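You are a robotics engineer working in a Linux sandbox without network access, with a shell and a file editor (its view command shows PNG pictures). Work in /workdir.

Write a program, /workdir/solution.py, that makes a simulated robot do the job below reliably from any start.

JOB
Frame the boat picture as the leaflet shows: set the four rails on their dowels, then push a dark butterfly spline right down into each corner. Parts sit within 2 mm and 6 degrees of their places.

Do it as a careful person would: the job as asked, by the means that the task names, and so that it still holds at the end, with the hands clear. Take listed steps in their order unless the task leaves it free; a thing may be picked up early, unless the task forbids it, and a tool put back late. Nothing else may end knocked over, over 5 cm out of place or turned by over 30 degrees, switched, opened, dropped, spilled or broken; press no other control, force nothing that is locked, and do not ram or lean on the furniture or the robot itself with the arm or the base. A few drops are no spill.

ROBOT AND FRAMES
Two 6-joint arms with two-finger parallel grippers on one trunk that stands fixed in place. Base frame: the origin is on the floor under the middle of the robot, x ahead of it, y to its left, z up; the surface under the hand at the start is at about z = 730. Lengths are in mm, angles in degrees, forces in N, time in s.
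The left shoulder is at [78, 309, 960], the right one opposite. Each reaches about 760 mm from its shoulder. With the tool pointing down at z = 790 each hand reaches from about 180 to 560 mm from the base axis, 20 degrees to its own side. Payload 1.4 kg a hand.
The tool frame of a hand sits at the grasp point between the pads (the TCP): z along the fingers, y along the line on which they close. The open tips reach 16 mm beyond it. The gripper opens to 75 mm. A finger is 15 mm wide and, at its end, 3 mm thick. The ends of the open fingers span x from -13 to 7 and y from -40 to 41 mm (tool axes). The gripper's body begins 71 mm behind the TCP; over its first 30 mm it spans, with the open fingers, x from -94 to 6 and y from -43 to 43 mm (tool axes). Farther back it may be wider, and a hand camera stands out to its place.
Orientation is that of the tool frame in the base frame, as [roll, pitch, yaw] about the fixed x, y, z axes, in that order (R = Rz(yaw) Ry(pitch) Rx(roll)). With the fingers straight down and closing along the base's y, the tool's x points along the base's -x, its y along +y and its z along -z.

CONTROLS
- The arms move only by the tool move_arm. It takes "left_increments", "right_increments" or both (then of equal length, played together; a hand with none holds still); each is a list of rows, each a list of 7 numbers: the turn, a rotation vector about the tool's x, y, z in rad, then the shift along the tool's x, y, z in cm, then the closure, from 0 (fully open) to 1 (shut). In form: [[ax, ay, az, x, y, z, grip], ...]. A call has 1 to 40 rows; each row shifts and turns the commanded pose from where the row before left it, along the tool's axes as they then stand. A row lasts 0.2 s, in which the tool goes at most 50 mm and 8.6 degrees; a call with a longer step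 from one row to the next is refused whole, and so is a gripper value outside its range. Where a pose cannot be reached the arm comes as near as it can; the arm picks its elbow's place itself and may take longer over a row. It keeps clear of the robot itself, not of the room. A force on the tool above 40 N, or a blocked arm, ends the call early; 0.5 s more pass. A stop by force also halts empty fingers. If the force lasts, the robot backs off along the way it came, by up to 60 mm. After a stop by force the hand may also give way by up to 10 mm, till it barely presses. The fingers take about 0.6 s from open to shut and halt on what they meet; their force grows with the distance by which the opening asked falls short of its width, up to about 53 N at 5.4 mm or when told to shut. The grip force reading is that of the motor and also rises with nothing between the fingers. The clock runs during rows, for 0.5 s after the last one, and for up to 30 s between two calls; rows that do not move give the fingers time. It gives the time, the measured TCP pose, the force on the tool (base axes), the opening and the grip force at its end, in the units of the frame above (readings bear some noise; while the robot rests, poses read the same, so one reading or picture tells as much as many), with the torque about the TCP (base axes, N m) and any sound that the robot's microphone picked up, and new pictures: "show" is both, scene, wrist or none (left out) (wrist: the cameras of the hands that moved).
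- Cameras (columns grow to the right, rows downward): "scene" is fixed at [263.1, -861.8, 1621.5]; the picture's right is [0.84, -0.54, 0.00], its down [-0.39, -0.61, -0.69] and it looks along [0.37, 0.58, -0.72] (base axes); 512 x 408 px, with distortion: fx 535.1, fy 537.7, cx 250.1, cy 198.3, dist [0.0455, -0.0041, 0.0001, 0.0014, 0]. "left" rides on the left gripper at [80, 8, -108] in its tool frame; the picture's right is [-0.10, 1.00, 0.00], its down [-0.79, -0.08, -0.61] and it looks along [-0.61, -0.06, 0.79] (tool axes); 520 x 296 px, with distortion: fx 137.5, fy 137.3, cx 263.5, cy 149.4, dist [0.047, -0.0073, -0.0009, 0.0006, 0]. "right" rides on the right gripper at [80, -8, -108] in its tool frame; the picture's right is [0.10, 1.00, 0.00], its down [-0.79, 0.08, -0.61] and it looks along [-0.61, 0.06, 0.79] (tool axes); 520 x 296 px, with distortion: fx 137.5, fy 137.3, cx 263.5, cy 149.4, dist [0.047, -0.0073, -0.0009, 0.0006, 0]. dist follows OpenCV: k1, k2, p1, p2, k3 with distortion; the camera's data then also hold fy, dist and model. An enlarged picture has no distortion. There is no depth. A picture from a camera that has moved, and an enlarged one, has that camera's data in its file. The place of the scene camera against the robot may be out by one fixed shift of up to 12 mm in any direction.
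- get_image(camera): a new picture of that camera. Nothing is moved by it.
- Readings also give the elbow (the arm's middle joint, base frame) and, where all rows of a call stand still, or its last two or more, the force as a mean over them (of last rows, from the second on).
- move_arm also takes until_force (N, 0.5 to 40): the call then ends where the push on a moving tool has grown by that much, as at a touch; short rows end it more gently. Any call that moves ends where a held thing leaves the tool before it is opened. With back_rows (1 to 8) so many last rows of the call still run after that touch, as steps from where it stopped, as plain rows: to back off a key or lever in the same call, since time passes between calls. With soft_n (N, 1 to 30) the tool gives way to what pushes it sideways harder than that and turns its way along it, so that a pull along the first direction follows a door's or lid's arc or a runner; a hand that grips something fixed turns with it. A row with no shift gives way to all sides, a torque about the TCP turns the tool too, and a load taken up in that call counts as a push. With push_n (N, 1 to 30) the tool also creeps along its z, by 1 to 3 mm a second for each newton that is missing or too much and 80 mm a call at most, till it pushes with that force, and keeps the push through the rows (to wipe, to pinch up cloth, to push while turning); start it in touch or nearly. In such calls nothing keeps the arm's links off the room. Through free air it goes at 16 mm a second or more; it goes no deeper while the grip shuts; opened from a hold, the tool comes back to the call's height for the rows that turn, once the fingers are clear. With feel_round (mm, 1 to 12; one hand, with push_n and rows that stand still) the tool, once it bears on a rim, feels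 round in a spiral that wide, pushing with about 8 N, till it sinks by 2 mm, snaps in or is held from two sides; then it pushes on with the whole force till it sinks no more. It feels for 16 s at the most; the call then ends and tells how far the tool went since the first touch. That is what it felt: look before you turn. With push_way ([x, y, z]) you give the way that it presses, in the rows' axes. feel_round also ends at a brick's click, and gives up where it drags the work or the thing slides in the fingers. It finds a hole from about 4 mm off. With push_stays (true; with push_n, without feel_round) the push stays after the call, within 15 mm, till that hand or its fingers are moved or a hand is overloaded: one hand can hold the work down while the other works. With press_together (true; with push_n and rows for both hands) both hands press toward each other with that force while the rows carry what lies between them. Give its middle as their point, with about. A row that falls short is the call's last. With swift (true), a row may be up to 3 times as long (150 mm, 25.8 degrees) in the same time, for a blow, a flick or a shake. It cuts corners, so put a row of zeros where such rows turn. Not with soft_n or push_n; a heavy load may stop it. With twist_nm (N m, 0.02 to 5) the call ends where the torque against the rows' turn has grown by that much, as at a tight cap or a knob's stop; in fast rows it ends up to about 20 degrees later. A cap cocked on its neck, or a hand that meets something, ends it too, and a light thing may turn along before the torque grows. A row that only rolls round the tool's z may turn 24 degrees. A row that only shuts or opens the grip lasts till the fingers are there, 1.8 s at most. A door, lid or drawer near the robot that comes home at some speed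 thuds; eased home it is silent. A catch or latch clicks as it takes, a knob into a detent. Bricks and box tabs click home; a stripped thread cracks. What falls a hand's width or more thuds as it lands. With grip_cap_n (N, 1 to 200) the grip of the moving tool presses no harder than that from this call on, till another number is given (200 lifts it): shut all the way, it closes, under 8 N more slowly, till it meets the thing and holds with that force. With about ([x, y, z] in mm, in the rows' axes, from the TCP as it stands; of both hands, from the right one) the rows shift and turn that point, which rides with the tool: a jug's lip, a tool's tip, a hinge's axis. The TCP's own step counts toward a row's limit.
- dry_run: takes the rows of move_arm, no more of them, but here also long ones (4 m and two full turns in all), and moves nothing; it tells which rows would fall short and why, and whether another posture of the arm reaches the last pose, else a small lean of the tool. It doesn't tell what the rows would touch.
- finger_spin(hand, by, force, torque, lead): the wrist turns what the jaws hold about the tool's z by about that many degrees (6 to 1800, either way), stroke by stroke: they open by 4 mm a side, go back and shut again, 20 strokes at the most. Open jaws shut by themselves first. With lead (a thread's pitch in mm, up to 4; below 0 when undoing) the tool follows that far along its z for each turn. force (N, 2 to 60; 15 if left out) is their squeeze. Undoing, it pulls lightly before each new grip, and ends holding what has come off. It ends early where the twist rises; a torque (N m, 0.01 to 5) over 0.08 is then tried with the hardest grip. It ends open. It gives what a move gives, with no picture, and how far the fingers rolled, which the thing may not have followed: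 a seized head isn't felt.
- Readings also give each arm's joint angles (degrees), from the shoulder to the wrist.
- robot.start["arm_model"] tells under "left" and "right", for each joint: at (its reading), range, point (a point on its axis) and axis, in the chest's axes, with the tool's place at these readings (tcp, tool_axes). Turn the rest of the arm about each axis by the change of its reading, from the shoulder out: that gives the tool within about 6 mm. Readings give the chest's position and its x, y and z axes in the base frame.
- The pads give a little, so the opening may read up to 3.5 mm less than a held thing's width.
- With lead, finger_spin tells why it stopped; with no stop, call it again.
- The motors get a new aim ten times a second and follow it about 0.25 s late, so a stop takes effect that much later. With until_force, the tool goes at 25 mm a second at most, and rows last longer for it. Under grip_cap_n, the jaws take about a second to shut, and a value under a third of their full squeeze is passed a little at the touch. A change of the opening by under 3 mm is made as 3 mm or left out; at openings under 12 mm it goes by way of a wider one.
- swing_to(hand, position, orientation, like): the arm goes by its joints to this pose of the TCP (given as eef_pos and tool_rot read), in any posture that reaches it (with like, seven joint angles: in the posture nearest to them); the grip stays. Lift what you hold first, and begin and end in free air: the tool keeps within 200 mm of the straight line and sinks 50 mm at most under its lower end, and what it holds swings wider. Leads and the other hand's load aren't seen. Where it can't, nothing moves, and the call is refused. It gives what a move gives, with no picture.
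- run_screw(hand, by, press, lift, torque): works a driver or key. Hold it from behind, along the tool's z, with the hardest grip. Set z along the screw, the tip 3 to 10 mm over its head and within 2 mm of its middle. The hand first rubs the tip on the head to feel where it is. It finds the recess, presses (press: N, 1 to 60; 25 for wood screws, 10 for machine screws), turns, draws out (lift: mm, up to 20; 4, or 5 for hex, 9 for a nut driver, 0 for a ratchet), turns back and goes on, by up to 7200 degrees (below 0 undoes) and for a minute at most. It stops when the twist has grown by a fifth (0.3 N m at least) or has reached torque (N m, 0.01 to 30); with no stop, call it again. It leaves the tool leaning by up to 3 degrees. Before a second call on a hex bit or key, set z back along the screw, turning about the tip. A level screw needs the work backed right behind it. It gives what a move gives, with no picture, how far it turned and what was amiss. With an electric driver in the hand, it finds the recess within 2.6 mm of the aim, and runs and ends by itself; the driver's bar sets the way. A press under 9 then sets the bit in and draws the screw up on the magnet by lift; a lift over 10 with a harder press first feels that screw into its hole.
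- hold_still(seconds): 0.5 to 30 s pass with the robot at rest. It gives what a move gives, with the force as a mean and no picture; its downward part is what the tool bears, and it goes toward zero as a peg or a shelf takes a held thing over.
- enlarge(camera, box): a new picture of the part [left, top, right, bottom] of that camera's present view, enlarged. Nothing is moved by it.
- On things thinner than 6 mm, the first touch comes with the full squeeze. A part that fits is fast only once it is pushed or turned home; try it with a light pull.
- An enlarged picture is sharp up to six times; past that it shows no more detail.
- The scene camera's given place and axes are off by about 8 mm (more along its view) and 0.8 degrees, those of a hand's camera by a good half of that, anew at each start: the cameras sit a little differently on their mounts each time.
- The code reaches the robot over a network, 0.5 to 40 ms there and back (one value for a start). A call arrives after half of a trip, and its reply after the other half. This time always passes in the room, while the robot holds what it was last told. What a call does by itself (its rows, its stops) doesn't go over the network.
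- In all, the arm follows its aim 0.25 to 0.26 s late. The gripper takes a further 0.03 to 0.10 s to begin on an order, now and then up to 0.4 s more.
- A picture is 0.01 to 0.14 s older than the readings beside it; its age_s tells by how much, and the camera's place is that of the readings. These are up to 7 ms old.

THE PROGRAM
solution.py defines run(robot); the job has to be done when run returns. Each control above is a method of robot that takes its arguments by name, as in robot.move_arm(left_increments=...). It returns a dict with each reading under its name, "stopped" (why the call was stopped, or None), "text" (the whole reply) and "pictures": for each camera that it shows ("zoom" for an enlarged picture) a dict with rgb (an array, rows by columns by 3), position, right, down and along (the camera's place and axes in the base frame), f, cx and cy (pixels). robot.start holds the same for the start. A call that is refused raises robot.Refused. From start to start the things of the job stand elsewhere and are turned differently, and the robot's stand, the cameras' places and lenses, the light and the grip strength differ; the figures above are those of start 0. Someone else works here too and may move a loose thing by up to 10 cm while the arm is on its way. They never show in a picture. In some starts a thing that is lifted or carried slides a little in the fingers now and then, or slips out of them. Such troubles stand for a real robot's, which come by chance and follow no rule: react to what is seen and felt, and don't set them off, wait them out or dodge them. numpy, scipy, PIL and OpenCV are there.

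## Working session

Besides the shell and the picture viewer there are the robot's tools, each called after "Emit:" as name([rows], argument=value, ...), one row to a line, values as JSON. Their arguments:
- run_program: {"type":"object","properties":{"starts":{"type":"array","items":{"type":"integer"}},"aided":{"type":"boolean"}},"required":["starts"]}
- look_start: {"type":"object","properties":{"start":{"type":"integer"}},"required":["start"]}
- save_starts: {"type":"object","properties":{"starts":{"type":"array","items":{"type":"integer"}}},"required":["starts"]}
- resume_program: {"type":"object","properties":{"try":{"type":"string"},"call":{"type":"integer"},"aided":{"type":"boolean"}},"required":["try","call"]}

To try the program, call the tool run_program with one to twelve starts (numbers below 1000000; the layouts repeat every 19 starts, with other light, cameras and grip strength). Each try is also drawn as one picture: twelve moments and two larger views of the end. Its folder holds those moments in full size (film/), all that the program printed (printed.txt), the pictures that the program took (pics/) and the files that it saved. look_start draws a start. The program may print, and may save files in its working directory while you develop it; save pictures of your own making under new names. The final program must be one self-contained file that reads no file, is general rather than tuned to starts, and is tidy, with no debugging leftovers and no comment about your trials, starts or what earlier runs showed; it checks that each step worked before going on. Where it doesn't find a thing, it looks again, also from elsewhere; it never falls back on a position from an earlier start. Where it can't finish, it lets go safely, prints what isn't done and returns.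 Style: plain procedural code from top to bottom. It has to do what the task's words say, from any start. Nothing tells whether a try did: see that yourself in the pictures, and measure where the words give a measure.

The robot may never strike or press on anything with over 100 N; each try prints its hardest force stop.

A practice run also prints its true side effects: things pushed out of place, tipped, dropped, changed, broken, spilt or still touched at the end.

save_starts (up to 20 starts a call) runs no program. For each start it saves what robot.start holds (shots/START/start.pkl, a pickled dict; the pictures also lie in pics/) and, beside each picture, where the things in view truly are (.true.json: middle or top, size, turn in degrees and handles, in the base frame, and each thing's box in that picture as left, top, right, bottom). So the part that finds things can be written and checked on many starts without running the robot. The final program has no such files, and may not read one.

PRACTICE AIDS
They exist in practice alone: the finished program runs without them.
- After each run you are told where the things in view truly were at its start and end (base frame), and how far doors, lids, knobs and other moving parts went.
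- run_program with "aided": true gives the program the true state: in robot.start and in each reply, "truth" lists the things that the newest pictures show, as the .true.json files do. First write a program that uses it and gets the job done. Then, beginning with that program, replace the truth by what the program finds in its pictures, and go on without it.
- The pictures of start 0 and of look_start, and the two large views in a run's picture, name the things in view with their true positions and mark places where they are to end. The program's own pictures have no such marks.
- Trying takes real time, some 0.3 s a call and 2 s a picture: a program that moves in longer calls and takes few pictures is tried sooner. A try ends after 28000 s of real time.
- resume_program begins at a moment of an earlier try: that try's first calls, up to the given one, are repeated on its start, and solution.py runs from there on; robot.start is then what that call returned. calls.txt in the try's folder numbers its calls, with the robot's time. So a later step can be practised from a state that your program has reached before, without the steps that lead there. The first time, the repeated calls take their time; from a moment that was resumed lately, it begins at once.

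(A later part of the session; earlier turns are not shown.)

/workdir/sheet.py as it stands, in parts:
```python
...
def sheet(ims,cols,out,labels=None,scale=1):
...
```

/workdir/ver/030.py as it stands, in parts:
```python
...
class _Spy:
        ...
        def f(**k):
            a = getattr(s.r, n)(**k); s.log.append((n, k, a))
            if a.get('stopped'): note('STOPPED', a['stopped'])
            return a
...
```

```bash
cd /workdir && cat mk.sh; cat dev_tail.py; ls src; echo; cat replay.py | head -80; echo ------; cat pic.py; echo ------; cat state.py; echo -----; cat ed.py; echo ----; cat stage2.py
```

```text
cat src/*.py | grep -v '#dev$' > sol.py
cat src/*.py dev_tail.py > solution.py


# ---- development wrapper
import pickle, traceback, time as _time
np.set_printoptions(precision=1, suppress=True, linewidth=200, legacy='1.25')
DEG = np.array([1, 1, 1, 57.3, 57.3, 57.3])
NOTES = []
def _r(a):
    if isinstance(a, (float, np.floating)): return round(float(a), 2)
    if isinstance(a, (list, tuple)): return [_r(b) for b in a]
    if isinstance(a, np.ndarray): return _r(a.round(1).tolist())
    return a
def note(*a):
    NOTES.append(f"{len(getattr(W.robot, 'log', [])) - 1 if not hasattr(W.robot, 'i') else W.robot.i} " + " ".join(str(_r(b)) for b in a))
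    if ECHO: print(NOTES[-1])
ECHO = False
_run = run
class _Spy:
    def __init__(s, r):
        s.r = r; s.start = r.start; s.Refused = r.Refused; s.log = [('start', {}, r.start)]
    def __getattr__(s, n):
        if n == 'i': raise AttributeError
        def f(**k):
            a = getattr(s.r, n)(**k); s.log.append((n, k, a))
            if a.get('stopped'): note('STOPPED', a['stopped'])
            return a
        return f
def run(robot):
    spy = _Spy(robot); t = _time.process_time(); NOTES.clear()
    try:
        _run(spy)
    except Exception:
        print(traceback.format_exc()[-600:])
    finally:
        pickle.dump(spy.log, open('log.pkl', 'wb'))
        open('notes.txt', 'w').write("\n".join(NOTES) + "\n")
        print('calls', len(spy.log), 'cpu', round(_time.process_time() - t), 't', W.now['t'])
a_head.py
b_arm.py
c_cam.py
d_shapes.py
e_look.py
f_find.py
g_plan.py
h_do.py
z_run.py

"""offline replay: python3 replay.py RUNDIR"""
import pickle,sys,glob,importlib,numpy as np
class End(BaseException): pass
class Fake:
    class Refused(Exception): pass
    def __init__(s,d,strict=True):
        s.log=pickle.load(open(d+'/log.pkl','rb'));s.start=s.log[0][2];s.i=0
    def __getattr__(s,n):
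        def f(**k):
            s.i+=1
            if s.i>=len(s.log): raise End('log ended')
            if s.log[s.i][0]!=n: raise End(f'diverged at {s.i}: {n} vs {s.log[s.i][0]}')
            return s.log[s.i][2]
        return f
def rundir(no,start=None): return glob.glob(f'/workdir/runs/{int(no):03d}_start{start if start is not None else "*"}')[0]
if __name__=='__main__':
    import solution as S
    try: S._run(Fake(rundir(*sys.argv[1:3])))
    except End as e: print(e)
------
"""pic.py RUN START calls cols scale: pictures at those calls"""
import sys,pickle,cv2
from sheet import sheet
no,st=map(int,sys.argv[1:3]);L=pickle.load(open(f'runs/{no:03d}_start{st}/log.pkl','rb'))
C=[c for c in eval(sys.argv[3]) if c<len(L) and L[c][0]=='enlarge']
sheet([L[c][2]['pictures']['zoom']['rgb'][...,::-1] for c in C],int(sys.argv[4]),'v/a.png',C,float(sys.argv[5]) if len(sys.argv)>5 else 1)
------
"""state.py RUN START call...: keep W as it is just before those calls; load with from state import get"""
import sys,pickle,importlib.util,copy
from replay import Fake, End, rundir
def get(no,start,call):
    import solution as S
    from types import SimpleNamespace as N
    S.W.__dict__.update(pickle.load(open(f'/tmp/w_{no}_{start}_{call}.pkl','rb')));S.W.robot=N(i=call)
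    if not hasattr(S.W,'straightest'): S.W.straightest={h:getattr(S,'STRAIGHTEST') for h in S.HANDS}
    S.ECHO=True
    return S
if __name__=='__main__':
    no,start,*calls=map(int,sys.argv[1:])
    sp=importlib.util.spec_from_file_location('old',f'/workdir/ver/{no:03d}.py');S=importlib.util.module_from_spec(sp);sp.loader.exec_module(S)
    r=Fake(rundir(no,start));r.log=r.log[:max(calls)+1];c0=S.call
    def call(name,**k):
        if r.i+1 in calls: pickle.dump({a:b for a,b in vars(S.W).items() if a not in('robot','sightings')},open(f'/tmp/w_{no}_{start}_{r.i+1}.pkl','wb'))
        return c0(name,**k)
    S.call=call
    try: S._run(r)
    except End as e: print(e)
-----
def sub(f,a,b):
    f='/workdir/src/'+f+'.py' if '/' not in f else f
    s=open(f).read(); assert s.count(a)==1,(f,a,s.count(a)); open(f,'w').write(s.replace(a,b))
def func(f,name,new):
    """replace a whole top-level function"""
    import re
    f='/workdir/src/'+f+'.py'
    s=open(f).read(); m=re.search(r'^def '+name+r'\(.*?(?=^\S|\Z)',s,re.S|re.M); assert m,(f,name)
    m=re.search(r'^def '+name+r'\(.*?\n(?=\n\n\S|\n*\Z)',s,re.S|re.M)
    new=new.strip('\n')
    open(f,'w').write(s[:m.start()]+(new+'\n'+s[m.end():] if new else s[m.end()+2:]))
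----

# ---- practice only: first park the left splines far to the side
def _run(robot):
    global free_places
    start_up(robot); calibrate(); survey()
    usual = free_places
    board = max(W.boards, key=lambda b: b[1, 3])
    spots = [(board[0, 3] - 20, board[1, 3] + 103, TABLE + 21), (340, 600, TABLE + 12)]
    for part, spot in zip(sorted(loose("spline"), key=lambda p: -p.T[1, 3]), spots):
        free_places = lambda hand, kind, part=None: [pose(rz(bearing(np.array(spot) - arm_base(hand)) + 90), spot)]
        note("park", spot, examine(part) and clear_away(part))
    free_places = usual
    for hand in HANDS: stow(hand)
    W.parts, W.surveys, W.surface = [], 0, 0 * W.surface
    note("STAGED")
    assemble()
    for hand in HANDS: stow(hand)
    print([len(open_slots(k)) for k in KINDS])
```

```bash
cd /workdir && cat sheet.py; awk '{printf "%s:%s:%s ", $1,$2,substr($4,1,2)}' runs/032_start318/calls.txt | fold -w 220 | sed -n 8,60p; ls runs/032_start318/pics | grep png | tr '\n' ' ' | sed 's/_zoom.png//g'; cat runs/032_start318/pics/005_zoom.json
```

```text
import sys,glob,cv2,numpy as np
def sheet(ims,cols,out,labels=None,scale=1):
    H=max(i.shape[0] for i in ims);W=max(i.shape[1] for i in ims)
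    L=[]
    for k,i in enumerate(ims):
        o=np.zeros((H,W,3),np.uint8);o[:i.shape[0],:i.shape[1]]=i
        if labels: cv2.putText(o,str(labels[k]),(3,14),0,0.5,(0,255,255),1)
        L.append(o)
    while len(L)%cols: L.append(L[0]*0)
    S=np.vstack([np.hstack(L[i:i+cols]) for i in range(0,len(L),cols)])
    if scale!=1: S=cv2.resize(S,None,fx=scale,fy=scale,interpolation=cv2.INTER_AREA if scale<1 else cv2.INTER_CUBIC)
    cv2.imwrite(out,S)
if __name__=='__main__':
    d=glob.glob(f'runs/{int(sys.argv[1]):03d}_*')[0]
    f=sorted(glob.glob(d+'/pics/*.png'))
    f=[x for x in f if '/000_' not in x]
    idx=eval(sys.argv[2]);cols=int(sys.argv[3]);sc=float(sys.argv[4]) if len(sys.argv)>4 else 1
    idx=[i for i in idx if i<len(f)]
    sheet([cv2.imread(f[i]) for i in idx],cols,'v/a.png',[f'{i} '+f[i].split('/')[-1][:-4] for i in idx],sc)
    print(len(f))
133:215.4:mo 134:217.3:mo 135:220.9:mo 136:220.9:en 137:225.7:mo 138:225.7:en 139:228.2:mo 140:230.4:mo 141:230.4:en 142:232.2:mo 143:233.1:mo 144:234.4:mo 145:235.4:mo 146:236.3:mo 147:237.6:mo 148:238.8:mo 149:239.9:mo
 150:241.0:mo 151:242.2:mo 152:243.1:mo 153:244.2:mo 154:246.0:mo 155:247.9:mo 156:251.6:mo 157:251.7:en 158:258.0:mo 159:258.1:en 160:260.5:mo 161:260.5:en 162:264.2:mo 163:264.2:en 164:269.5:mo 165:269.6:en 166:272.1:m
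o 167:272.2:en 168:278.0:mo 169:283.5:mo 170:283.5:en 171:286.1:mo 172:286.1:en 173:292.2:mo 174:292.3:en 175:294.8:mo 176:294.8:en 177:298.4:mo 178:302.8:mo 179:302.8:en 180:302.8:en 181:304.9:mo 182:310.8:mo 183:310.9:
en 184:310.9:en 185:312.8:mo 186:313.7:mo 187:315.2:mo 188:316.2:mo 189:317.1:mo 190:318.0:mo 191:319.2:mo 192:320.3:mo 193:321.4:mo 194:322.2:mo 195:323.3:mo 196:324.2:mo 197:326.2:mo 198:332.3:mo 199:332.4:en 200:335.6
:mo 201:335.6:en 202:335.6:en 203:338.3:mo 204:344.3:mo 205:344.3:en 206:344.3:en 207:346.2:mo 208:347.1:mo 209:348.5:mo 210:349.4:mo 211:350.4:mo 212:351.7:mo 213:353.8:mo 214:353.8:en 215:353.9:en 216:360.5:mo 217:360.
6:en 218:360.6:en 219:360.6:en 220:362.2:mo 221:364.1:mo 222:365.0:mo 223:366.0:mo 224:367.1:mo 225:368.0:mo 226:369.0:mo 227:370.3:mo 228:372.2:mo 229:376.0:mo 230:376.0:en 231:376.0:en 232:377.9:mo 233:381.7:mo 234:381
.7:en 235:381.7:en 236:383.6:mo 237:384.6:mo 238:385.5:mo 239:386.9:mo 240:387.9:mo 241:388.8:mo 242:390.1:mo 243:392.3:mo 244:392.3:en 245:392.3:en 246:400.1:mo 247:400.1:en 248:400.2:en 249:400.2:en 250:401.6:mo 251:40
1.6:en 252:401.6:en 253:402.9:mo 254:402.9:en 255:402.9:en 256:403.9:mo 257:404.0:en 258:404.0:en 259:405.0:mo 260:405.0:en 261:405.1:en 262:406.3:mo 263:406.3:en 264:406.4:en 265:407.4:mo 266:407.4:en 267:407.4:en 268:4
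08.5:mo 269:408.5:en 270:408.5:en 271:409.6:mo 272:409.6:en 273:409.6:en 274:410.9:mo 275:411.8:mo 276:411.8:en 277:411.8:en 278:412.9:mo 279:412.9:en 280:413.0:en 281:414.1:mo 282:414.1:en 283:414.2:en 284:415.3:mo 285:
415.3:en 286:415.3:en 287:416.4:mo 288:416.4:en 289:416.4:en 290:418.3:mo 291:419.4:mo 292:421.1:mo 293:422.1:mo 294:424.3:mo 295:426.2:mo 296:426.2:en 297:426.3:en 298:426.3:en 299:431.1:mo 300:435.4:mo 301:435.5:en 302
:435.5:en 303:437.6:mo 304:439.9:mo 305:439.9:en 306:439.9:en 307:441.6:mo 308:442.5:mo 309:443.5:mo 310:444.4:mo 311:445.7:mo 312:446.7:mo 313:447.6:mo 314:448.9:mo 315:451.1:mo 316:451.1:en 317:451.1:en 318:460.0:mo 31
9:460.0:en 320:460.0:en 321:460.2:en 322:469.1:mo 323:469.1:en 324:469.1:en 325:469.1:en 326:470.6:mo 327:472.3:mo 328:473.5:mo 329:475.4:mo 330:476.8:mo 331:478.6:mo 332:479.7:mo 333:481.6:mo 334:483.0:mo 335:484.8:mo 3
36:485.9:mo 337:487.8:mo 338:489.3:mo 339:491.0:mo 340:492.1:mo 341:494.1:mo 342:495.6:mo 343:497.6:mo 344:498.7:mo 345:500.0:mo 346:502.0:mo 347:504.3:mo 348:504.3:en 349:504.4:en 350:511.1:mo 351:511.2:en 352:511.2:en 
353:518.0:mo 354:518.0:en 355:521.0:mo 356:521.0:en 357:521.0:en 358:528.0:mo 359:528.0:en 360:528.0:en 361:535.5:mo 362:535.5:en 363:535.6:en 364:543.1:mo 365:543.1:en 366:550.3:mo 367:550.3:en 368:550.3:en 369:552.6:mo
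 370:555.0:mo 371:555.0:en 372:555.0:en 373:556.9:mo 374:557.9:mo 375:559.2:mo 376:560.1:mo 377:561.0:mo 378:562.4:mo 379:564.5:mo 380:564.5:en 381:564.6:en 382:570.1:mo 383:571.2:ho 384:571.9:sw 385:582.7:mo 386:591.3:m
o 387:599.8:mo 388:608.3:mo 389:609.4:ho 390:610.1:sw 391:620.5:mo 392:629.1:mo 393:637.7:mo 394:646.2:mo 395:647.3:ho 396:648.0:sw 397:654.3:mo 398:656.2:mo 399:657.1:mo 400:659.1:mo 401:669.7:mo 402:678.3:mo 403:686.8:
mo 404:695.3:mo 405:699.9:mo 406:701.0:ho 407:701.8:sw 408:712.7:mo 409:721.3:mo 410:729.8:mo 411:738.3:mo 412:746.9:mo 413:747.9:ho 414:748.6:sw 415:759.4:mo 416:767.9:mo 417:776.4:mo 418:785.1:mo 419:786.1:ho 420:786.8
:sw 421:788.2:mo 422:790.3:mo 423:793.0:mo 424:793.1:en 425:793.1:en 426:797.2:mo 427:797.2:en 428:797.3:en 429:803.5:mo 430:803.6:en 431:809.5:mo 432:809.5:en 433:809.6:en 434:811.8:mo 435:811.8:en 436:811.9:en 437:814.
0:mo 438:814.1:en 439:814.1:en 440:816.3:mo 441:816.3:en 442:816.4:en 443:818.5:mo 444:818.5:en 445:818.6:en 446:821.5:mo 447:821.5:en 448:821.6:en 449:824.5:mo 450:824.6:en 451:824.6:en 452:827.3:mo 453:827.3:en 454:827
.4:en 455:830.2:mo 456:830.2:en 457:830.2:en 458:833.0:mo 459:833.0:en 460:833.0:en 461:836.1:mo 462:836.1:en 463:836.1:en 464:839.1:mo 465:839.1:en 466:839.1:en 467:841.9:mo 468:841.9:en 469:842.0:en 470:844.7:mo 471:84
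4.7:en 472:844.7:en 473:847.4:mo 474:847.4:en 475:847.5:en 476:850.4:mo 477:850.4:en 478:850.4:en 479:853.2:mo 480:853.3:en 481:853.3:en 482:855.9:mo 483:855.9:en 484:856.0:en 485:858.7:mo 486:858.7:en 487:858.8:en 488:8
61.5:mo 489:861.5:en 490:861.5:en 491:864.4:mo 492:864.4:en 493:864.5:en 494:867.6:mo 495:867.6:en 496:867.6:en 497:870.4:mo 498:870.4:en 499:870.4:en 500:873.1:mo 501:873.1:en 502:873.2:en 503:875.9:mo 504:875.9:en 505:
876.0:en 506:878.6:mo 507:878.6:en 508:878.6:en 509:881.5:mo 510:881.5:en 511:881.5:en 512:884.4:mo 513:884.4:en 514:884.5:en 515:887.3:mo 516:887.3:en 517:887.4:en 518:890.1:mo 519:890.1:en 520:890.1:en 521:892.8:mo 522
:892.8:en 523:892.8:en 524:895.5:mo 525:895.5:en 526:895.5:en 527:898.2:mo 528:898.2:en 529:898.3:en 530:901.0:mo 531:901.1:en 532:901.1:en 533:903.9:mo 534:903.9:en 535:904.0:en 536:906.7:mo 537:906.7:en 538:906.7:en 53
9:909.4:mo 540:909.4:en 541:909.4:en 542:912.1:mo 543:912.1:en 544:912.1:en 545:914.8:mo 546:914.8:en 547:914.9:en 548:917.7:mo 549:917.7:en 550:917.7:en 551:920.5:mo 552:920.5:en 553:920.5:en 554:923.1:mo 555:923.1:en 5
56:923.1:en 557:925.8:mo 558:925.9:en 559:925.9:en 560:928.5:mo 561:928.5:en 562:928.6:en 563:931.3:mo 564:931.3:en 565:931.4:en 566:934.2:mo 567:934.2:en 568:934.2:en 569:936.9:mo 570:936.9:en 571:936.9:en 572:939.5:mo 
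573:939.5:en 574:939.5:en 575:942.1:mo 576:942.1:en 577:942.2:en 578:944.8:mo 579:944.9:en 580:944.9:en 581:947.7:mo 582:947.7:en 583:947.7:en 584:950.6:mo 585:950.7:en 586:950.7:en 587:953.4:mo 588:953.4:en 589:953.4:en
 590:956.1:mo 591:956.1:en 592:956.1:en 593:958.7:mo 594:958.8:en 595:958.8:en 596:961.5:mo 597:961.6:en 598:961.6:en 599:964.4:mo 600:964.4:en 601:964.5:en 602:967.9:mo 000_left.png 000_right.png 000_scene.png 005 006 008 009 011 012 017 018 021 022 024 025 029 031 034 036 039 041 044 048 051 053 056 058 061 063 066 069 072 074 077 080 082 086 088 091 093 095 098 100 102 105 108 111 116 137 139 143 163 165 169 186 189 191 193 195 198 201 203 206 208 211 212 216 217 233 235 236 239 240 249 250 252 253 254 266 267 270 271 281 282 284 285 286 288 289 291 292 294 295 297 298 300 301 303 304 306 307 310 311 314 315 317 318 320 321 323 324 326 327 334 335 336 340 341 344 345 355 356 359 360 361 363 364 365 389 390 393 394 396 398 399 401 402 404 405 408 410 411 414 415 423 424 477 478 480 481 483 485 486 488 489 491 492 494 495 498 499 501 502 504 505 507 508 510 511 513 514 516 517 519 520 522 523 525 526 528 529 531 532 534 535 537 538 540 541 543 544 547 548 550 551 553 554 556 557 559 560 562 563 565 566 568 569 571 572 574 575 577 578 580 581 583 584 586 587 589 590 592 593 595 596 599 600 602 603 605 606 608 609 611 612 614 615 617 618 620 621 623 624 626 627 629 630 632 633 635 636 638 639 641 642 644 645 647 648 650 651 654 655 657 658 {"position": [274.0, 340.0, 971.9], "right": [0.09, 0.9945, -0.0536], "down": [0.972, -0.0759, 0.2222], "along": [0.2169, -0.0721, -0.9735], "f": 557.3, "cx": 258.1, "cy": 98.8, "age_s": 0.09}
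```

```bash
cd /workdir && cat > pp.py <<'E'
"""pp.py RUN START first last cols scale: the saved pictures whose numbers lie in a range"""
import sys,glob,cv2
from sheet import sheet
no,st,a,b,cols=map(int,sys.argv[1:6]);sc=float(sys.argv[6])
F=[f for f in sorted(glob.glob(f'runs/{no:03d}_start{st}/pics/*_zoom.png')) if a<=int(f.split('/')[-1].split('_')[0])<=b]
sheet([cv2.imread(f) for f in F],cols,'v/a.png',[f.split('/')[-1].split('_')[0] for f in F],sc)
E
python pp.py 32 318 335 424 5 0.75; ls runs/032_start318/film
```

```text
00_0s.png
01_39s.png
02_68s.png
03_106s.png
04_164s.png
05_228s.png
06_292s.png
07_410s.png
08_572s.png
09_776s.png
10_864s.png
11_968s.png
```

View /workdir/v/a.png

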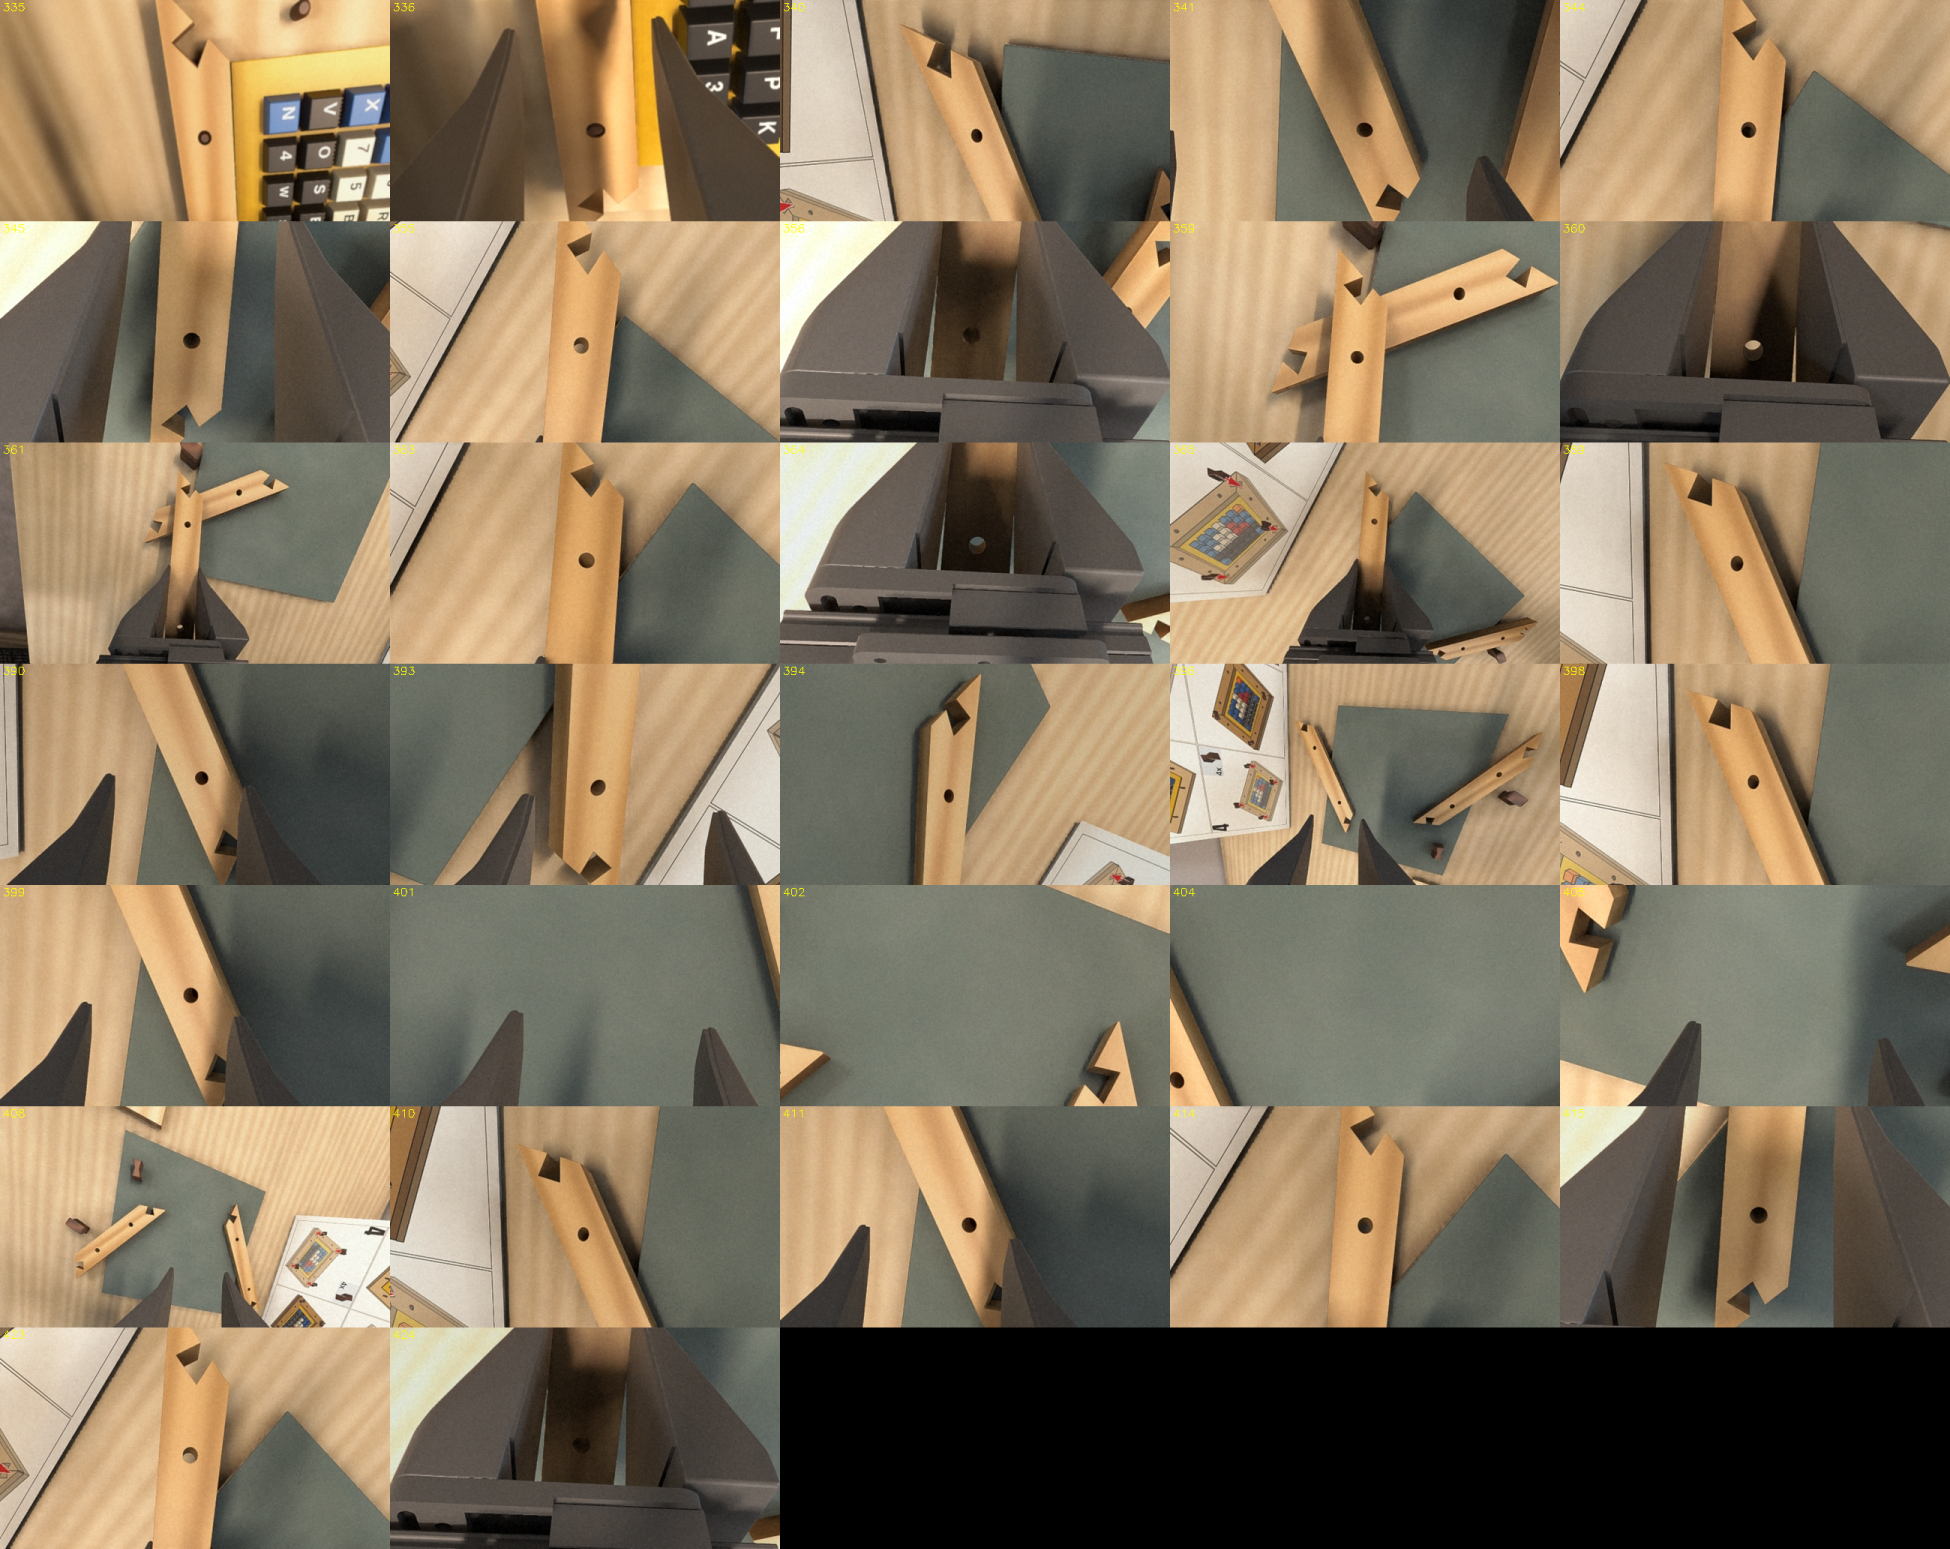

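```bash
cd /workdir && sh mk.sh && cmp sol.py ver/031.py && cp solution.py ver/033.py && echo ok
```

```text
ok
```

Emit:
run_program(starts=[318])

```text
start 318: the program ran to its end; ended at 1104 s after 884 calls; force stops 0; side effects: none; picture: runs/033_start318/film.png
truly, at the start (base frame, mm): boat picture middle [623.0, 67.0, 744.0], turned -163.0 degrees; long rail middle [659.0, 377.0, 746.0], turned -82.0 degrees; short rail middle [548.0, 348.0, 746.0], turned -93.0 degrees; butterfly spline middle [477.0, 337.0, 751.0], turned 140.0 degrees; butterfly spline middle [446.0, 251.0, 751.0], turned -98.0 degrees; long rail middle [625.0, -296.0, 746.0], turned 119.0 degrees; short rail middle [525.0, -248.0, 746.0], turned 93.0 degrees; butterfly spline middle [427.0, -180.0, 751.0], turned 97.0 degrees; butterfly spline middle [450.0, -278.0, 751.0], turned -5.0 degrees; right rail board middle [520.0, -258.0, 734.0], turned -90.0 degrees; left rail board middle [544.0, 358.0, 734.0], turned -96.0 degrees
truly, at the end (base frame, mm): boat picture middle [393.0, 8.0, 744.0], turned -99.0 degrees; long rail middle [317.0, 20.0, 751.0], turned -99.0 degrees; short rail middle [408.0, 103.0, 751.0], turned 172.0 degrees; butterfly spline middle [335.0, 111.0, 756.0], turned 35.0 degrees; butterfly spline middle [481.0, 89.0, 756.0], turned -55.0 degrees; long rail middle [470.0, -3.0, 751.0], turned 81.0 degrees; short rail middle [379.0, -87.0, 751.0], turned -9.0 degrees; butterfly spline middle [306.0, -72.0, 756.0], turned 126.0 degrees; butterfly spline middle [452.0, -95.0, 756.0], turned 36.0 degrees; right rail board middle [473.0, -310.0, 734.0], turned -95.0 degrees; left rail board middle [544.0, 358.0, 734.0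], turned -96.0 degrees
The picture is framed.
calls 885 cpu 61 t 1103.9
```

```bash
cd /workdir && cat nt.sh; cut -c1-200 runs/033_start318/notes.txt | awk '$1>270 && $1<520' | head -150
```

```text
# nt.sh RUN START [from to]: digest of the notes
f=$(printf "runs/%03d_start%s/notes.txt" $1 $2)
if [ -n "$3" ]; then awk -v a=$3 -v b=$4 '$1>=a && $1<=b' $f | uniq | cut -c1-${5:-170}
else grep -vE "settle|slide|  picture|lower|in hand|line up|sighting|pressed|fingers" $f | cut -c1-150; fi
271   refit long [0.99, 311, [320.5, 427.6, 738.3], [1.7, -2.1, -0.9, -9.0, -1.2, 0.2]]
271 pick left long [320.5, 427.6, 738.3] 0.0 44.0 [2.7, -0.0, -12.7, -0.0, -0.9, 0.0]
275   refit long [0.94, 272, [322.4, 426.3, 736.5], [-2.0, -1.1, -1.8, -0.1, 0.5, -0.1]]
275       settle [-2.4, 1.2, 27.8] 0.75 [-1.9, 1.3, 26.8] [1.0, 0.6, 2.2]
276       settle [-0.7, 1.0, 1.1] 0.53 [-0.1, 1.3, 1.0] [-0.1, 0.2, 3.5]
277       settle [-1.0, 0.9, -0.1] 0.19 [0.3, 0.8, 0.4] [-1.3, 0.1, 3.3]
277       settle [-1.0, 0.9, 16.9] 0.19 [0.3, 0.8, 17.4] [-1.3, 0.1, 3.3]
278       settle [0.4, 1.4, 2.5] 0.12 [1.1, 0.8, 2.4] [-0.6, 0.3, 1.9]
279       settle [0.9, 1.0, 1.3] 0.14 [0.8, 0.1, 1.1] [-2.1, 1.0, 3.6]
280       settle [-0.4, 0.1, 0.0] 0.25 [0.3, -0.4, 0.3] [-0.8, -0.4, 2.2]
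281   shut 27.0 28.0 [-0.6, 0.0, -0.4] [2.2, 0.8, 3.5]
284     in hand 0.89 171 [-0.6, -0.1, -0.1, -0.4, -0.1, 0.1]
284 put in long 0
286     picture 0.94 504 [-1.2, 1.3, -0.5, 0.4, 0.3, 0.1]
288     in hand 0.96 186 [0.0, -0.0, -0.0, -0.2, 0.0, -0.1]
291     in hand 0.94 187 [0.0, 0.0, 0.0, 0.1, -0.1, -0.0]
291     picture 0.94 206 [-1.3, 0.1, -0.4, 0.1, 0.2, -0.1]
291    line up 5.2 30.62 [5.1, -0.8, 31.0, -0.2, -0.4, -0.1]
294     in hand 0.95 189 [-0.0, 0.0, -0.0, 0.1, 0.0, -0.0]
294     picture 0.91 180 [-0.9, 0.4, -0.6, 0.1, 0.2, -0.0]
294    line up 2.63 24.6 [2.4, -0.9, 25.0, 0.5, -0.5, -0.1]
297     in hand 0.96 176 [-0.0, 0.0, 0.0, 0.2, -0.0, -0.0]
297     picture 0.91 178 [0.4, -0.1, 0.2, 0.0, 0.3, -0.0]
297    line up 1.36 22.58 [0.1, -1.0, 22.6, 0.2, -0.0, 0.4]
300     in hand 0.97 177 [0.0, 0.0, 0.0, 0.1, -0.0, 0.0]
300     picture 0.91 170 [-0.5, 0.2, 0.2, 0.0, 0.3, -0.1]
300    line up 1.4 20.52 [-0.3, -1.0, 20.7, 0.2, 0.2, 0.5]
303     in hand 0.96 175 [-0.1, 0.0, -0.2, -0.3, 0.1, 0.0]
303     picture 0.92 166 [0.2, -0.1, -0.1, 0.0, 0.3, 0.1]
303    line up 1.27 18.34 [-0.1, 1.0, 18.5, -0.1, 0.2, 0.3]
306     in hand 0.95 188 [0.0, -0.0, 0.0, -0.1, -0.0, -0.0]
306     picture 0.92 165 [0.3, -0.5, 0.2, 0.0, 0.3, 0.0]
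306    line up 1.41 17.18 [-0.4, 1.2, 17.3, -0.2, 0.2, 0.2]
309     in hand 0.96 176 [0.0, 0.0, 0.1, 0.2, -0.1, -0.0]
309     picture 0.91 162 [-0.3, 0.2, 0.1, -0.0, 0.3, -0.1]
309    line up 1.57 16.1 [-0.2, 1.3, 16.1, 0.1, 0.0, 0.2]
312     in hand 0.97 177 [-0.0, 0.0, -0.1, -0.1, 0.1, 0.0]
312     picture 0.88 155 [0.7, -0.7, -0.8, -0.1, 0.1, 0.2]
312    line up 1.45 16.02 [-0.5, 1.2, 16.2, -0.0, 0.2, 0.2]
315     in hand 0.96 190 [-0.0, -0.0, 0.0, -0.1, -0.0, -0.0]
315     picture 0.88 159 [0.3, -0.2, 0.3, -0.1, 0.1, 0.0]
315    line up 1.43 14.46 [-0.2, 1.3, 14.6, 0.2, -0.2, 0.1]
319     in hand 0.96 175 [0.0, -0.0, 0.1, 0.1, -0.1, -0.0]
319     picture 0.39 81 [-0.4, 1.2, -3.9, -0.0, -0.1, -0.1]
319     picture 0.91 170 [-0.3, 0.1, 1.6, 0.1, 0.3, -0.0]
319    line up 0.74 21.16 [-0.5, 0.3, 21.3, 0.3, -0.2, -0.2]
320    lower [-1.2, -0.5, 14.5, 0.3, -0.2, -0.2] [-0.8, -1.5, -0.5] [-0.5, 1.1, 1.4]
321    lower [-0.6, -0.6, 12.6, 0.3, -0.3, -0.1] [-1.0, -2.0, -5.1] [-2.8, 2.9, 11.7]
322 put in long 0
324     picture 0.93 498 [1.7, -0.2, 0.3, 0.3, 0.2, 0.1]
326     in hand 0.94 169 [-0.1, -0.0, -0.1, -0.2, 0.6, 0.0]
329     in hand 0.95 173 [0.0, 0.0, 0.0, 0.0, -0.0, -0.0]
329     picture 0.91 203 [-0.4, -0.3, -1.2, 0.1, 0.2, 0.1]
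329    line up 2.0 33.74 [1.5, 1.2, 34.0, -0.1, 0.3, -0.1]
332     in hand 0.96 175 [-0.0, 0.0, 0.0, 0.2, -0.0, -0.0]
332     picture 0.89 181 [-1.4, -0.5, -0.3, 0.0, 0.3, -0.1]
332    line up 1.16 25.91 [0.9, 0.6, 26.1, 0.1, 0.2, -0.1]
335     in hand 0.97 177 [0.0, 0.0, 0.0, 0.2, -0.0, -0.0]
335     picture 0.91 177 [0.9, 0.8, 0.4, 0.0, 0.2, -0.0]
335    line up 1.24 22.25 [-0.6, -1.0, 22.3, 0.5, 0.0, -0.1]
338     in hand 0.96 174 [-0.0, 0.0, -0.0, -0.0, 0.0, 0.0]
338     picture 0.9 167 [-0.5, 0.1, -0.0, 0.0, 0.2, -0.0]
338    line up 0.53 20.28 [0.5, -0.2, 20.3, 0.3, -0.1, -0.1]
339    lower [0.9, 0.1, 11.6, 0.4, -0.2, 0.0] [0.6, -2.1, -0.9] [-0.8, 0.9, 2.3]
340    lower [0.1, 0.2, 8.0, 0.5, -0.2, -0.1] [0.7, -1.3, -0.9] [-2.2, 2.2, 2.7]
341    lower [0.7, -0.0, 0.8, 0.6, -0.3, 0.0] [0.4, -1.8, -2.2] [-3.4, 6.0, 5.8]
341    lower [0.7, -0.0, 0.8, 0.6, -0.3, 0.0] [0.4, -1.8, -2.2] [-3.4, 6.0, 5.8]
341    lower [0.7, -0.0, 0.8, 0.6, -0.3, 0.0] [0.4, -1.8, -2.2] [-3.4, 6.0, 5.8]
344     picture 0.95 680 [0.8, 0.4, 1.4, 0.4, 0.3, -0.0]
346     picture 0.89 296 [-0.1, -0.1, 0.0, 0.4, 0.4, 0.0]
346 inspect long 0 0.98 273 [0.15, 0.01, 0.08] [0.0, -0.1, 0.0, -0.6, 0.0, -0.0] 28.02
350   refit long [0.32, 107, [515.3, -281.9, 773.0], [2.4, -7.7, 0.0, 9.8, -7.2, -179.1]]
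353   refit long [0.28, 99, [508.2, -288.0, 777.3], [-4.5, -0.3, 2.2, 1.8, -0.0, 0.0]]
353 GONE long [507.6, -283.9, 774.5]
358   refit long [0.97, 363, [626.5, -294.1, 745.4], [-1.6, 2.2, 0.8, -0.7, 0.4, 0.3]]
358 pick right long [626.5, -294.1, 745.4] 12.0 44.0 [-1.0, -0.0, -11.7, -0.0, 23.7, 0.0]
362   refit long [0.98, 217, [625.7, -293.2, 745.2], [-1.2, -0.3, -0.1, 1.7, 0.1, 0.1]]
362       settle [-1.2, 1.3, 25.6] 0.71 [0.8, -0.9, 25.2] [-9.5, -2.6, 0.8]
363       settle [-0.0, -0.9, 2.5] 0.57 [1.8, -3.6, 2.0] [-9.5, -0.9, 2.0]
364       settle [0.2, -1.2, 0.2] 0.15 [1.7, -3.2, 0.6] [1.9, 0.7, 0.0]
364       settle [0.2, -1.2, 17.2] 0.15 [1.7, -3.2, 17.6] [1.9, 0.7, 0.0]
365       settle [0.7, -0.5, 4.0] 0.34 [1.5, -3.2, 2.8] [-3.3, -0.9, 2.1]
366       settle [0.5, -1.1, 2.2] 0.32 [1.1, -3.0, 0.6] [-3.6, -0.5, 2.3]
367       settle [0.6, 0.2, 1.3] 0.38 [0.8, -2.3, -0.7] [-10.6, -2.9, 2.6]
368   shut 27.2 28.0 [1.0, 0.4, 1.2] [-8.9, -2.3, 3.2]
371     in hand 0.96 139 [0.0, -0.0, 0.2, -0.3, -0.1, -0.4]
374     in hand 0.96 137 [-1.2, 0.1, -1.4, 0.3, 16.7, 0.6]
378     in hand 0.98 127 [0.1, -0.1, -0.4, -0.2, -0.2, 0.0]
380 set down [260.0, -375.0, 745.4] 4.36
380       settle [-2.8, 1.4, 30.1] 1.05 [-0.0, 0.0, 32.0] [-1.9, 3.4, 1.1]
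381       settle [-1.3, 0.9, 3.3] 0.28 [1.2, -0.6, 4.6] [-1.5, 2.0, 3.1]
382       settle [-0.1, 0.1, 2.3] 0.28 [1.9, -1.0, 2.7] [-1.3, 2.4, 2.1]
383       settle [0.1, -0.3, 0.2] 0.39 [1.9, -1.0, 1.5] [-0.6, 1.2, 2.0]
383       settle [0.1, -0.3, 9.2] 0.39 [1.9, -1.0, 10.5] [-0.6, 1.2, 2.0]
384       settle [0.4, 1.0, 3.1] 0.3 [1.7, -0.1, 3.8] [-1.0, 0.9, 1.7]
385       settle [0.2, -0.0, 1.3] 0.32 [1.5, -0.6, 2.1] [-0.4, 2.9, 2.4]
391   refit long [1.0, 337, [262.9, -375.3, 737.8], [-0.9, -2.9, -7.9, 2.5, -3.6, -1.6]]
391 pick right long [262.9, -375.3, 737.8] 2.0 44.0 [3.5, -0.0, -13.2, -0.0, -7.6, 0.0]
395   refit long [0.98, 272, [263.0, -377.1, 736.7], [-1.8, -0.1, -1.2, 1.3, 0.2, -0.5]]
395       settle [-2.1, 5.4, 26.2] 1.02 [-0.2, 1.8, 26.1] [-1.1, 1.5, 2.1]
396       settle [-1.2, 0.6, 1.4] 0.39 [0.3, -2.7, 1.8] [0.1, 1.0, 2.3]
397       settle [-1.8, 0.5, 0.1] 0.15 [0.9, -3.0, 1.0] [-1.4, 0.9, 1.4]
398       settle [-0.8, 0.1, -0.5] 0.21 [1.9, -3.3, 0.9] [-3.6, 1.7, 2.2]
398       settle [-0.8, 0.1, 16.5] 0.21 [1.9, -3.3, 17.9] [-3.6, 1.7, 2.2]
399       settle [-0.1, -0.4, 2.6] 0.21 [2.0, -4.2, 3.4] [-0.7, -1.0, 3.3]
400       settle [0.4, -0.6, 1.5] 0.15 [2.0, -4.0, 2.0] [-0.2, -0.6, 2.7]
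401       settle [0.1, -0.6, 0.5] 0.29 [1.8, -3.6, 1.2] [0.6, 0.0, 2.3]
402   shut 27.0 28.0 [-0.0, -0.4, 0.1] [1.8, -1.2, 1.5]
405     in hand 0.99 227 [0.9, 0.0, 0.2, 0.7, 0.1, 0.1]
405 put in long 1
407     picture 0.94 596 [1.9, -0.5, -1.1, 0.1, -0.2, -0.0]
409     in hand 0.97 222 [0.0, -0.0, 0.0, -0.0, -0.0, -0.0]
412     in hand 0.97 222 [0.0, -0.0, -0.0, 0.1, 0.0, -0.0]
412     picture 0.94 233 [1.6, 1.1, -0.5, 0.1, -0.4, 0.0]
412    line up 3.54 31.13 [3.0, -1.6, 31.5, 0.2, -0.4, -0.2]
415     in hand 0.98 224 [0.0, 0.0, 0.0, 0.1, -0.0, -0.0]
415     picture 0.94 214 [-0.6, -0.4, 0.2, 0.1, -0.4, 0.0]
415    line up 1.75 24.0 [1.2, -1.1, 24.3, 0.0, -0.3, -0.1]
418     in hand 0.97 222 [-0.0, 0.0, -0.0, 0.0, 0.0, -0.0]
418     picture 0.95 206 [-0.2, -0.2, 0.1, 0.1, -0.4, -0.1]
418    line up 2.52 22.56 [-2.2, 1.0, 22.7, 0.1, 0.2, -0.1]
421     in hand 0.93 211 [0.1, 0.0, 0.2, 0.0, -0.1, 0.0]
421     picture 0.86 198 [-0.3, -0.6, 0.9, 0.1, -0.2, 0.2]
421    line up 2.95 17.99 [1.6, -2.2, 18.3, -0.4, -0.4, -0.2]
424     in hand 0.96 220 [-0.0, -0.0, -0.1, -0.0, 0.1, -0.0]
424     picture 0.95 187 [-0.4, -0.3, -0.3, 0.1, -0.3, -0.3]
424    line up 1.33 18.07 [-1.0, -0.4, 18.1, -0.2, 0.1, 0.5]
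427     in hand 0.97 222 [-0.0, -0.0, -0.1, -0.0, 0.0, -0.0]
427     picture 0.87 164 [0.3, -0.2, 1.0, -0.0, -0.3, -0.0]
427    line up 2.1 14.23 [-0.1, -1.7, 14.3, -0.2, 0.1, 0.4]
431     in hand 0.96 220 [-0.0, -0.0, 0.0, -0.0, 0.0, -0.0]
431     picture 0.94 213 [0.1, -0.1, -0.1, 0.1, -0.4, -0.1]
431    line up 1.41 23.97 [-0.5, -0.8, 24.2, -0.1, 0.2, 0.5]
434     in hand 0.96 220 [-0.0, -0.0, -0.0, 0.0, 0.0, -0.0]
434     picture 0.97 219 [-0.3, 0.5, -0.9, 0.1, -0.3, -0.0]
434    line up 2.85 26.11 [-2.4, 1.0, 26.5, 0.2, 0.4, 0.5]
437     in hand 0.97 222 [0.1, 0.0, 0.1, 0.1, -0.1, 0.0]
437     picture 0.93 209 [0.1, -0.2, 0.4, 0.1, -0.3, 0.1]
437    line up 2.32 22.15 [0.7, -2.1, 22.3, -0.3, -0.1, 0.0]
440     in hand 0.97 221 [-0.0, -0.0, -0.1, -0.0, 0.0, -0.0]
440     picture 0.95 203 [-0.1, -0.5, -0.3, 0.1, -0.3, -0.0]
440    line up 1.23 21.75 [-1.0, -0.6, 21.8, -0.1, 0.1, 0.0]
443     in hand 0.96 218 [0.0, 0.0, 0.0, 0.0, -0.0, 0.0]
443     picture 0.92 180 [0.2, -0.2, 0.5, 0.0, -0.3, 0.1]
443    line up 1.8 16.94 [0.4, -1.7, 17.0, -0.1, -0.0, -0.0]
446     in hand 0.96 220 [-0.0, -0.0, -0.0, -0.0, 0.0, -0.0]
446     picture 0.94 186 [-0.4, 0.3, -0.6, 0.1, -0.3, -0.1]
446    line up 1.42 18.42 [-1.4, 0.0, 18.6, 0.1, 0.2, 0.0]
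449     in hand 0.95 217 [-0.0, -0.0, -0.0, -0.0, 0.0, -0.0]
449     picture 0.96 189 [-0.1, -0.1, 0.2, 0.1, -0.2, -0.0]
```

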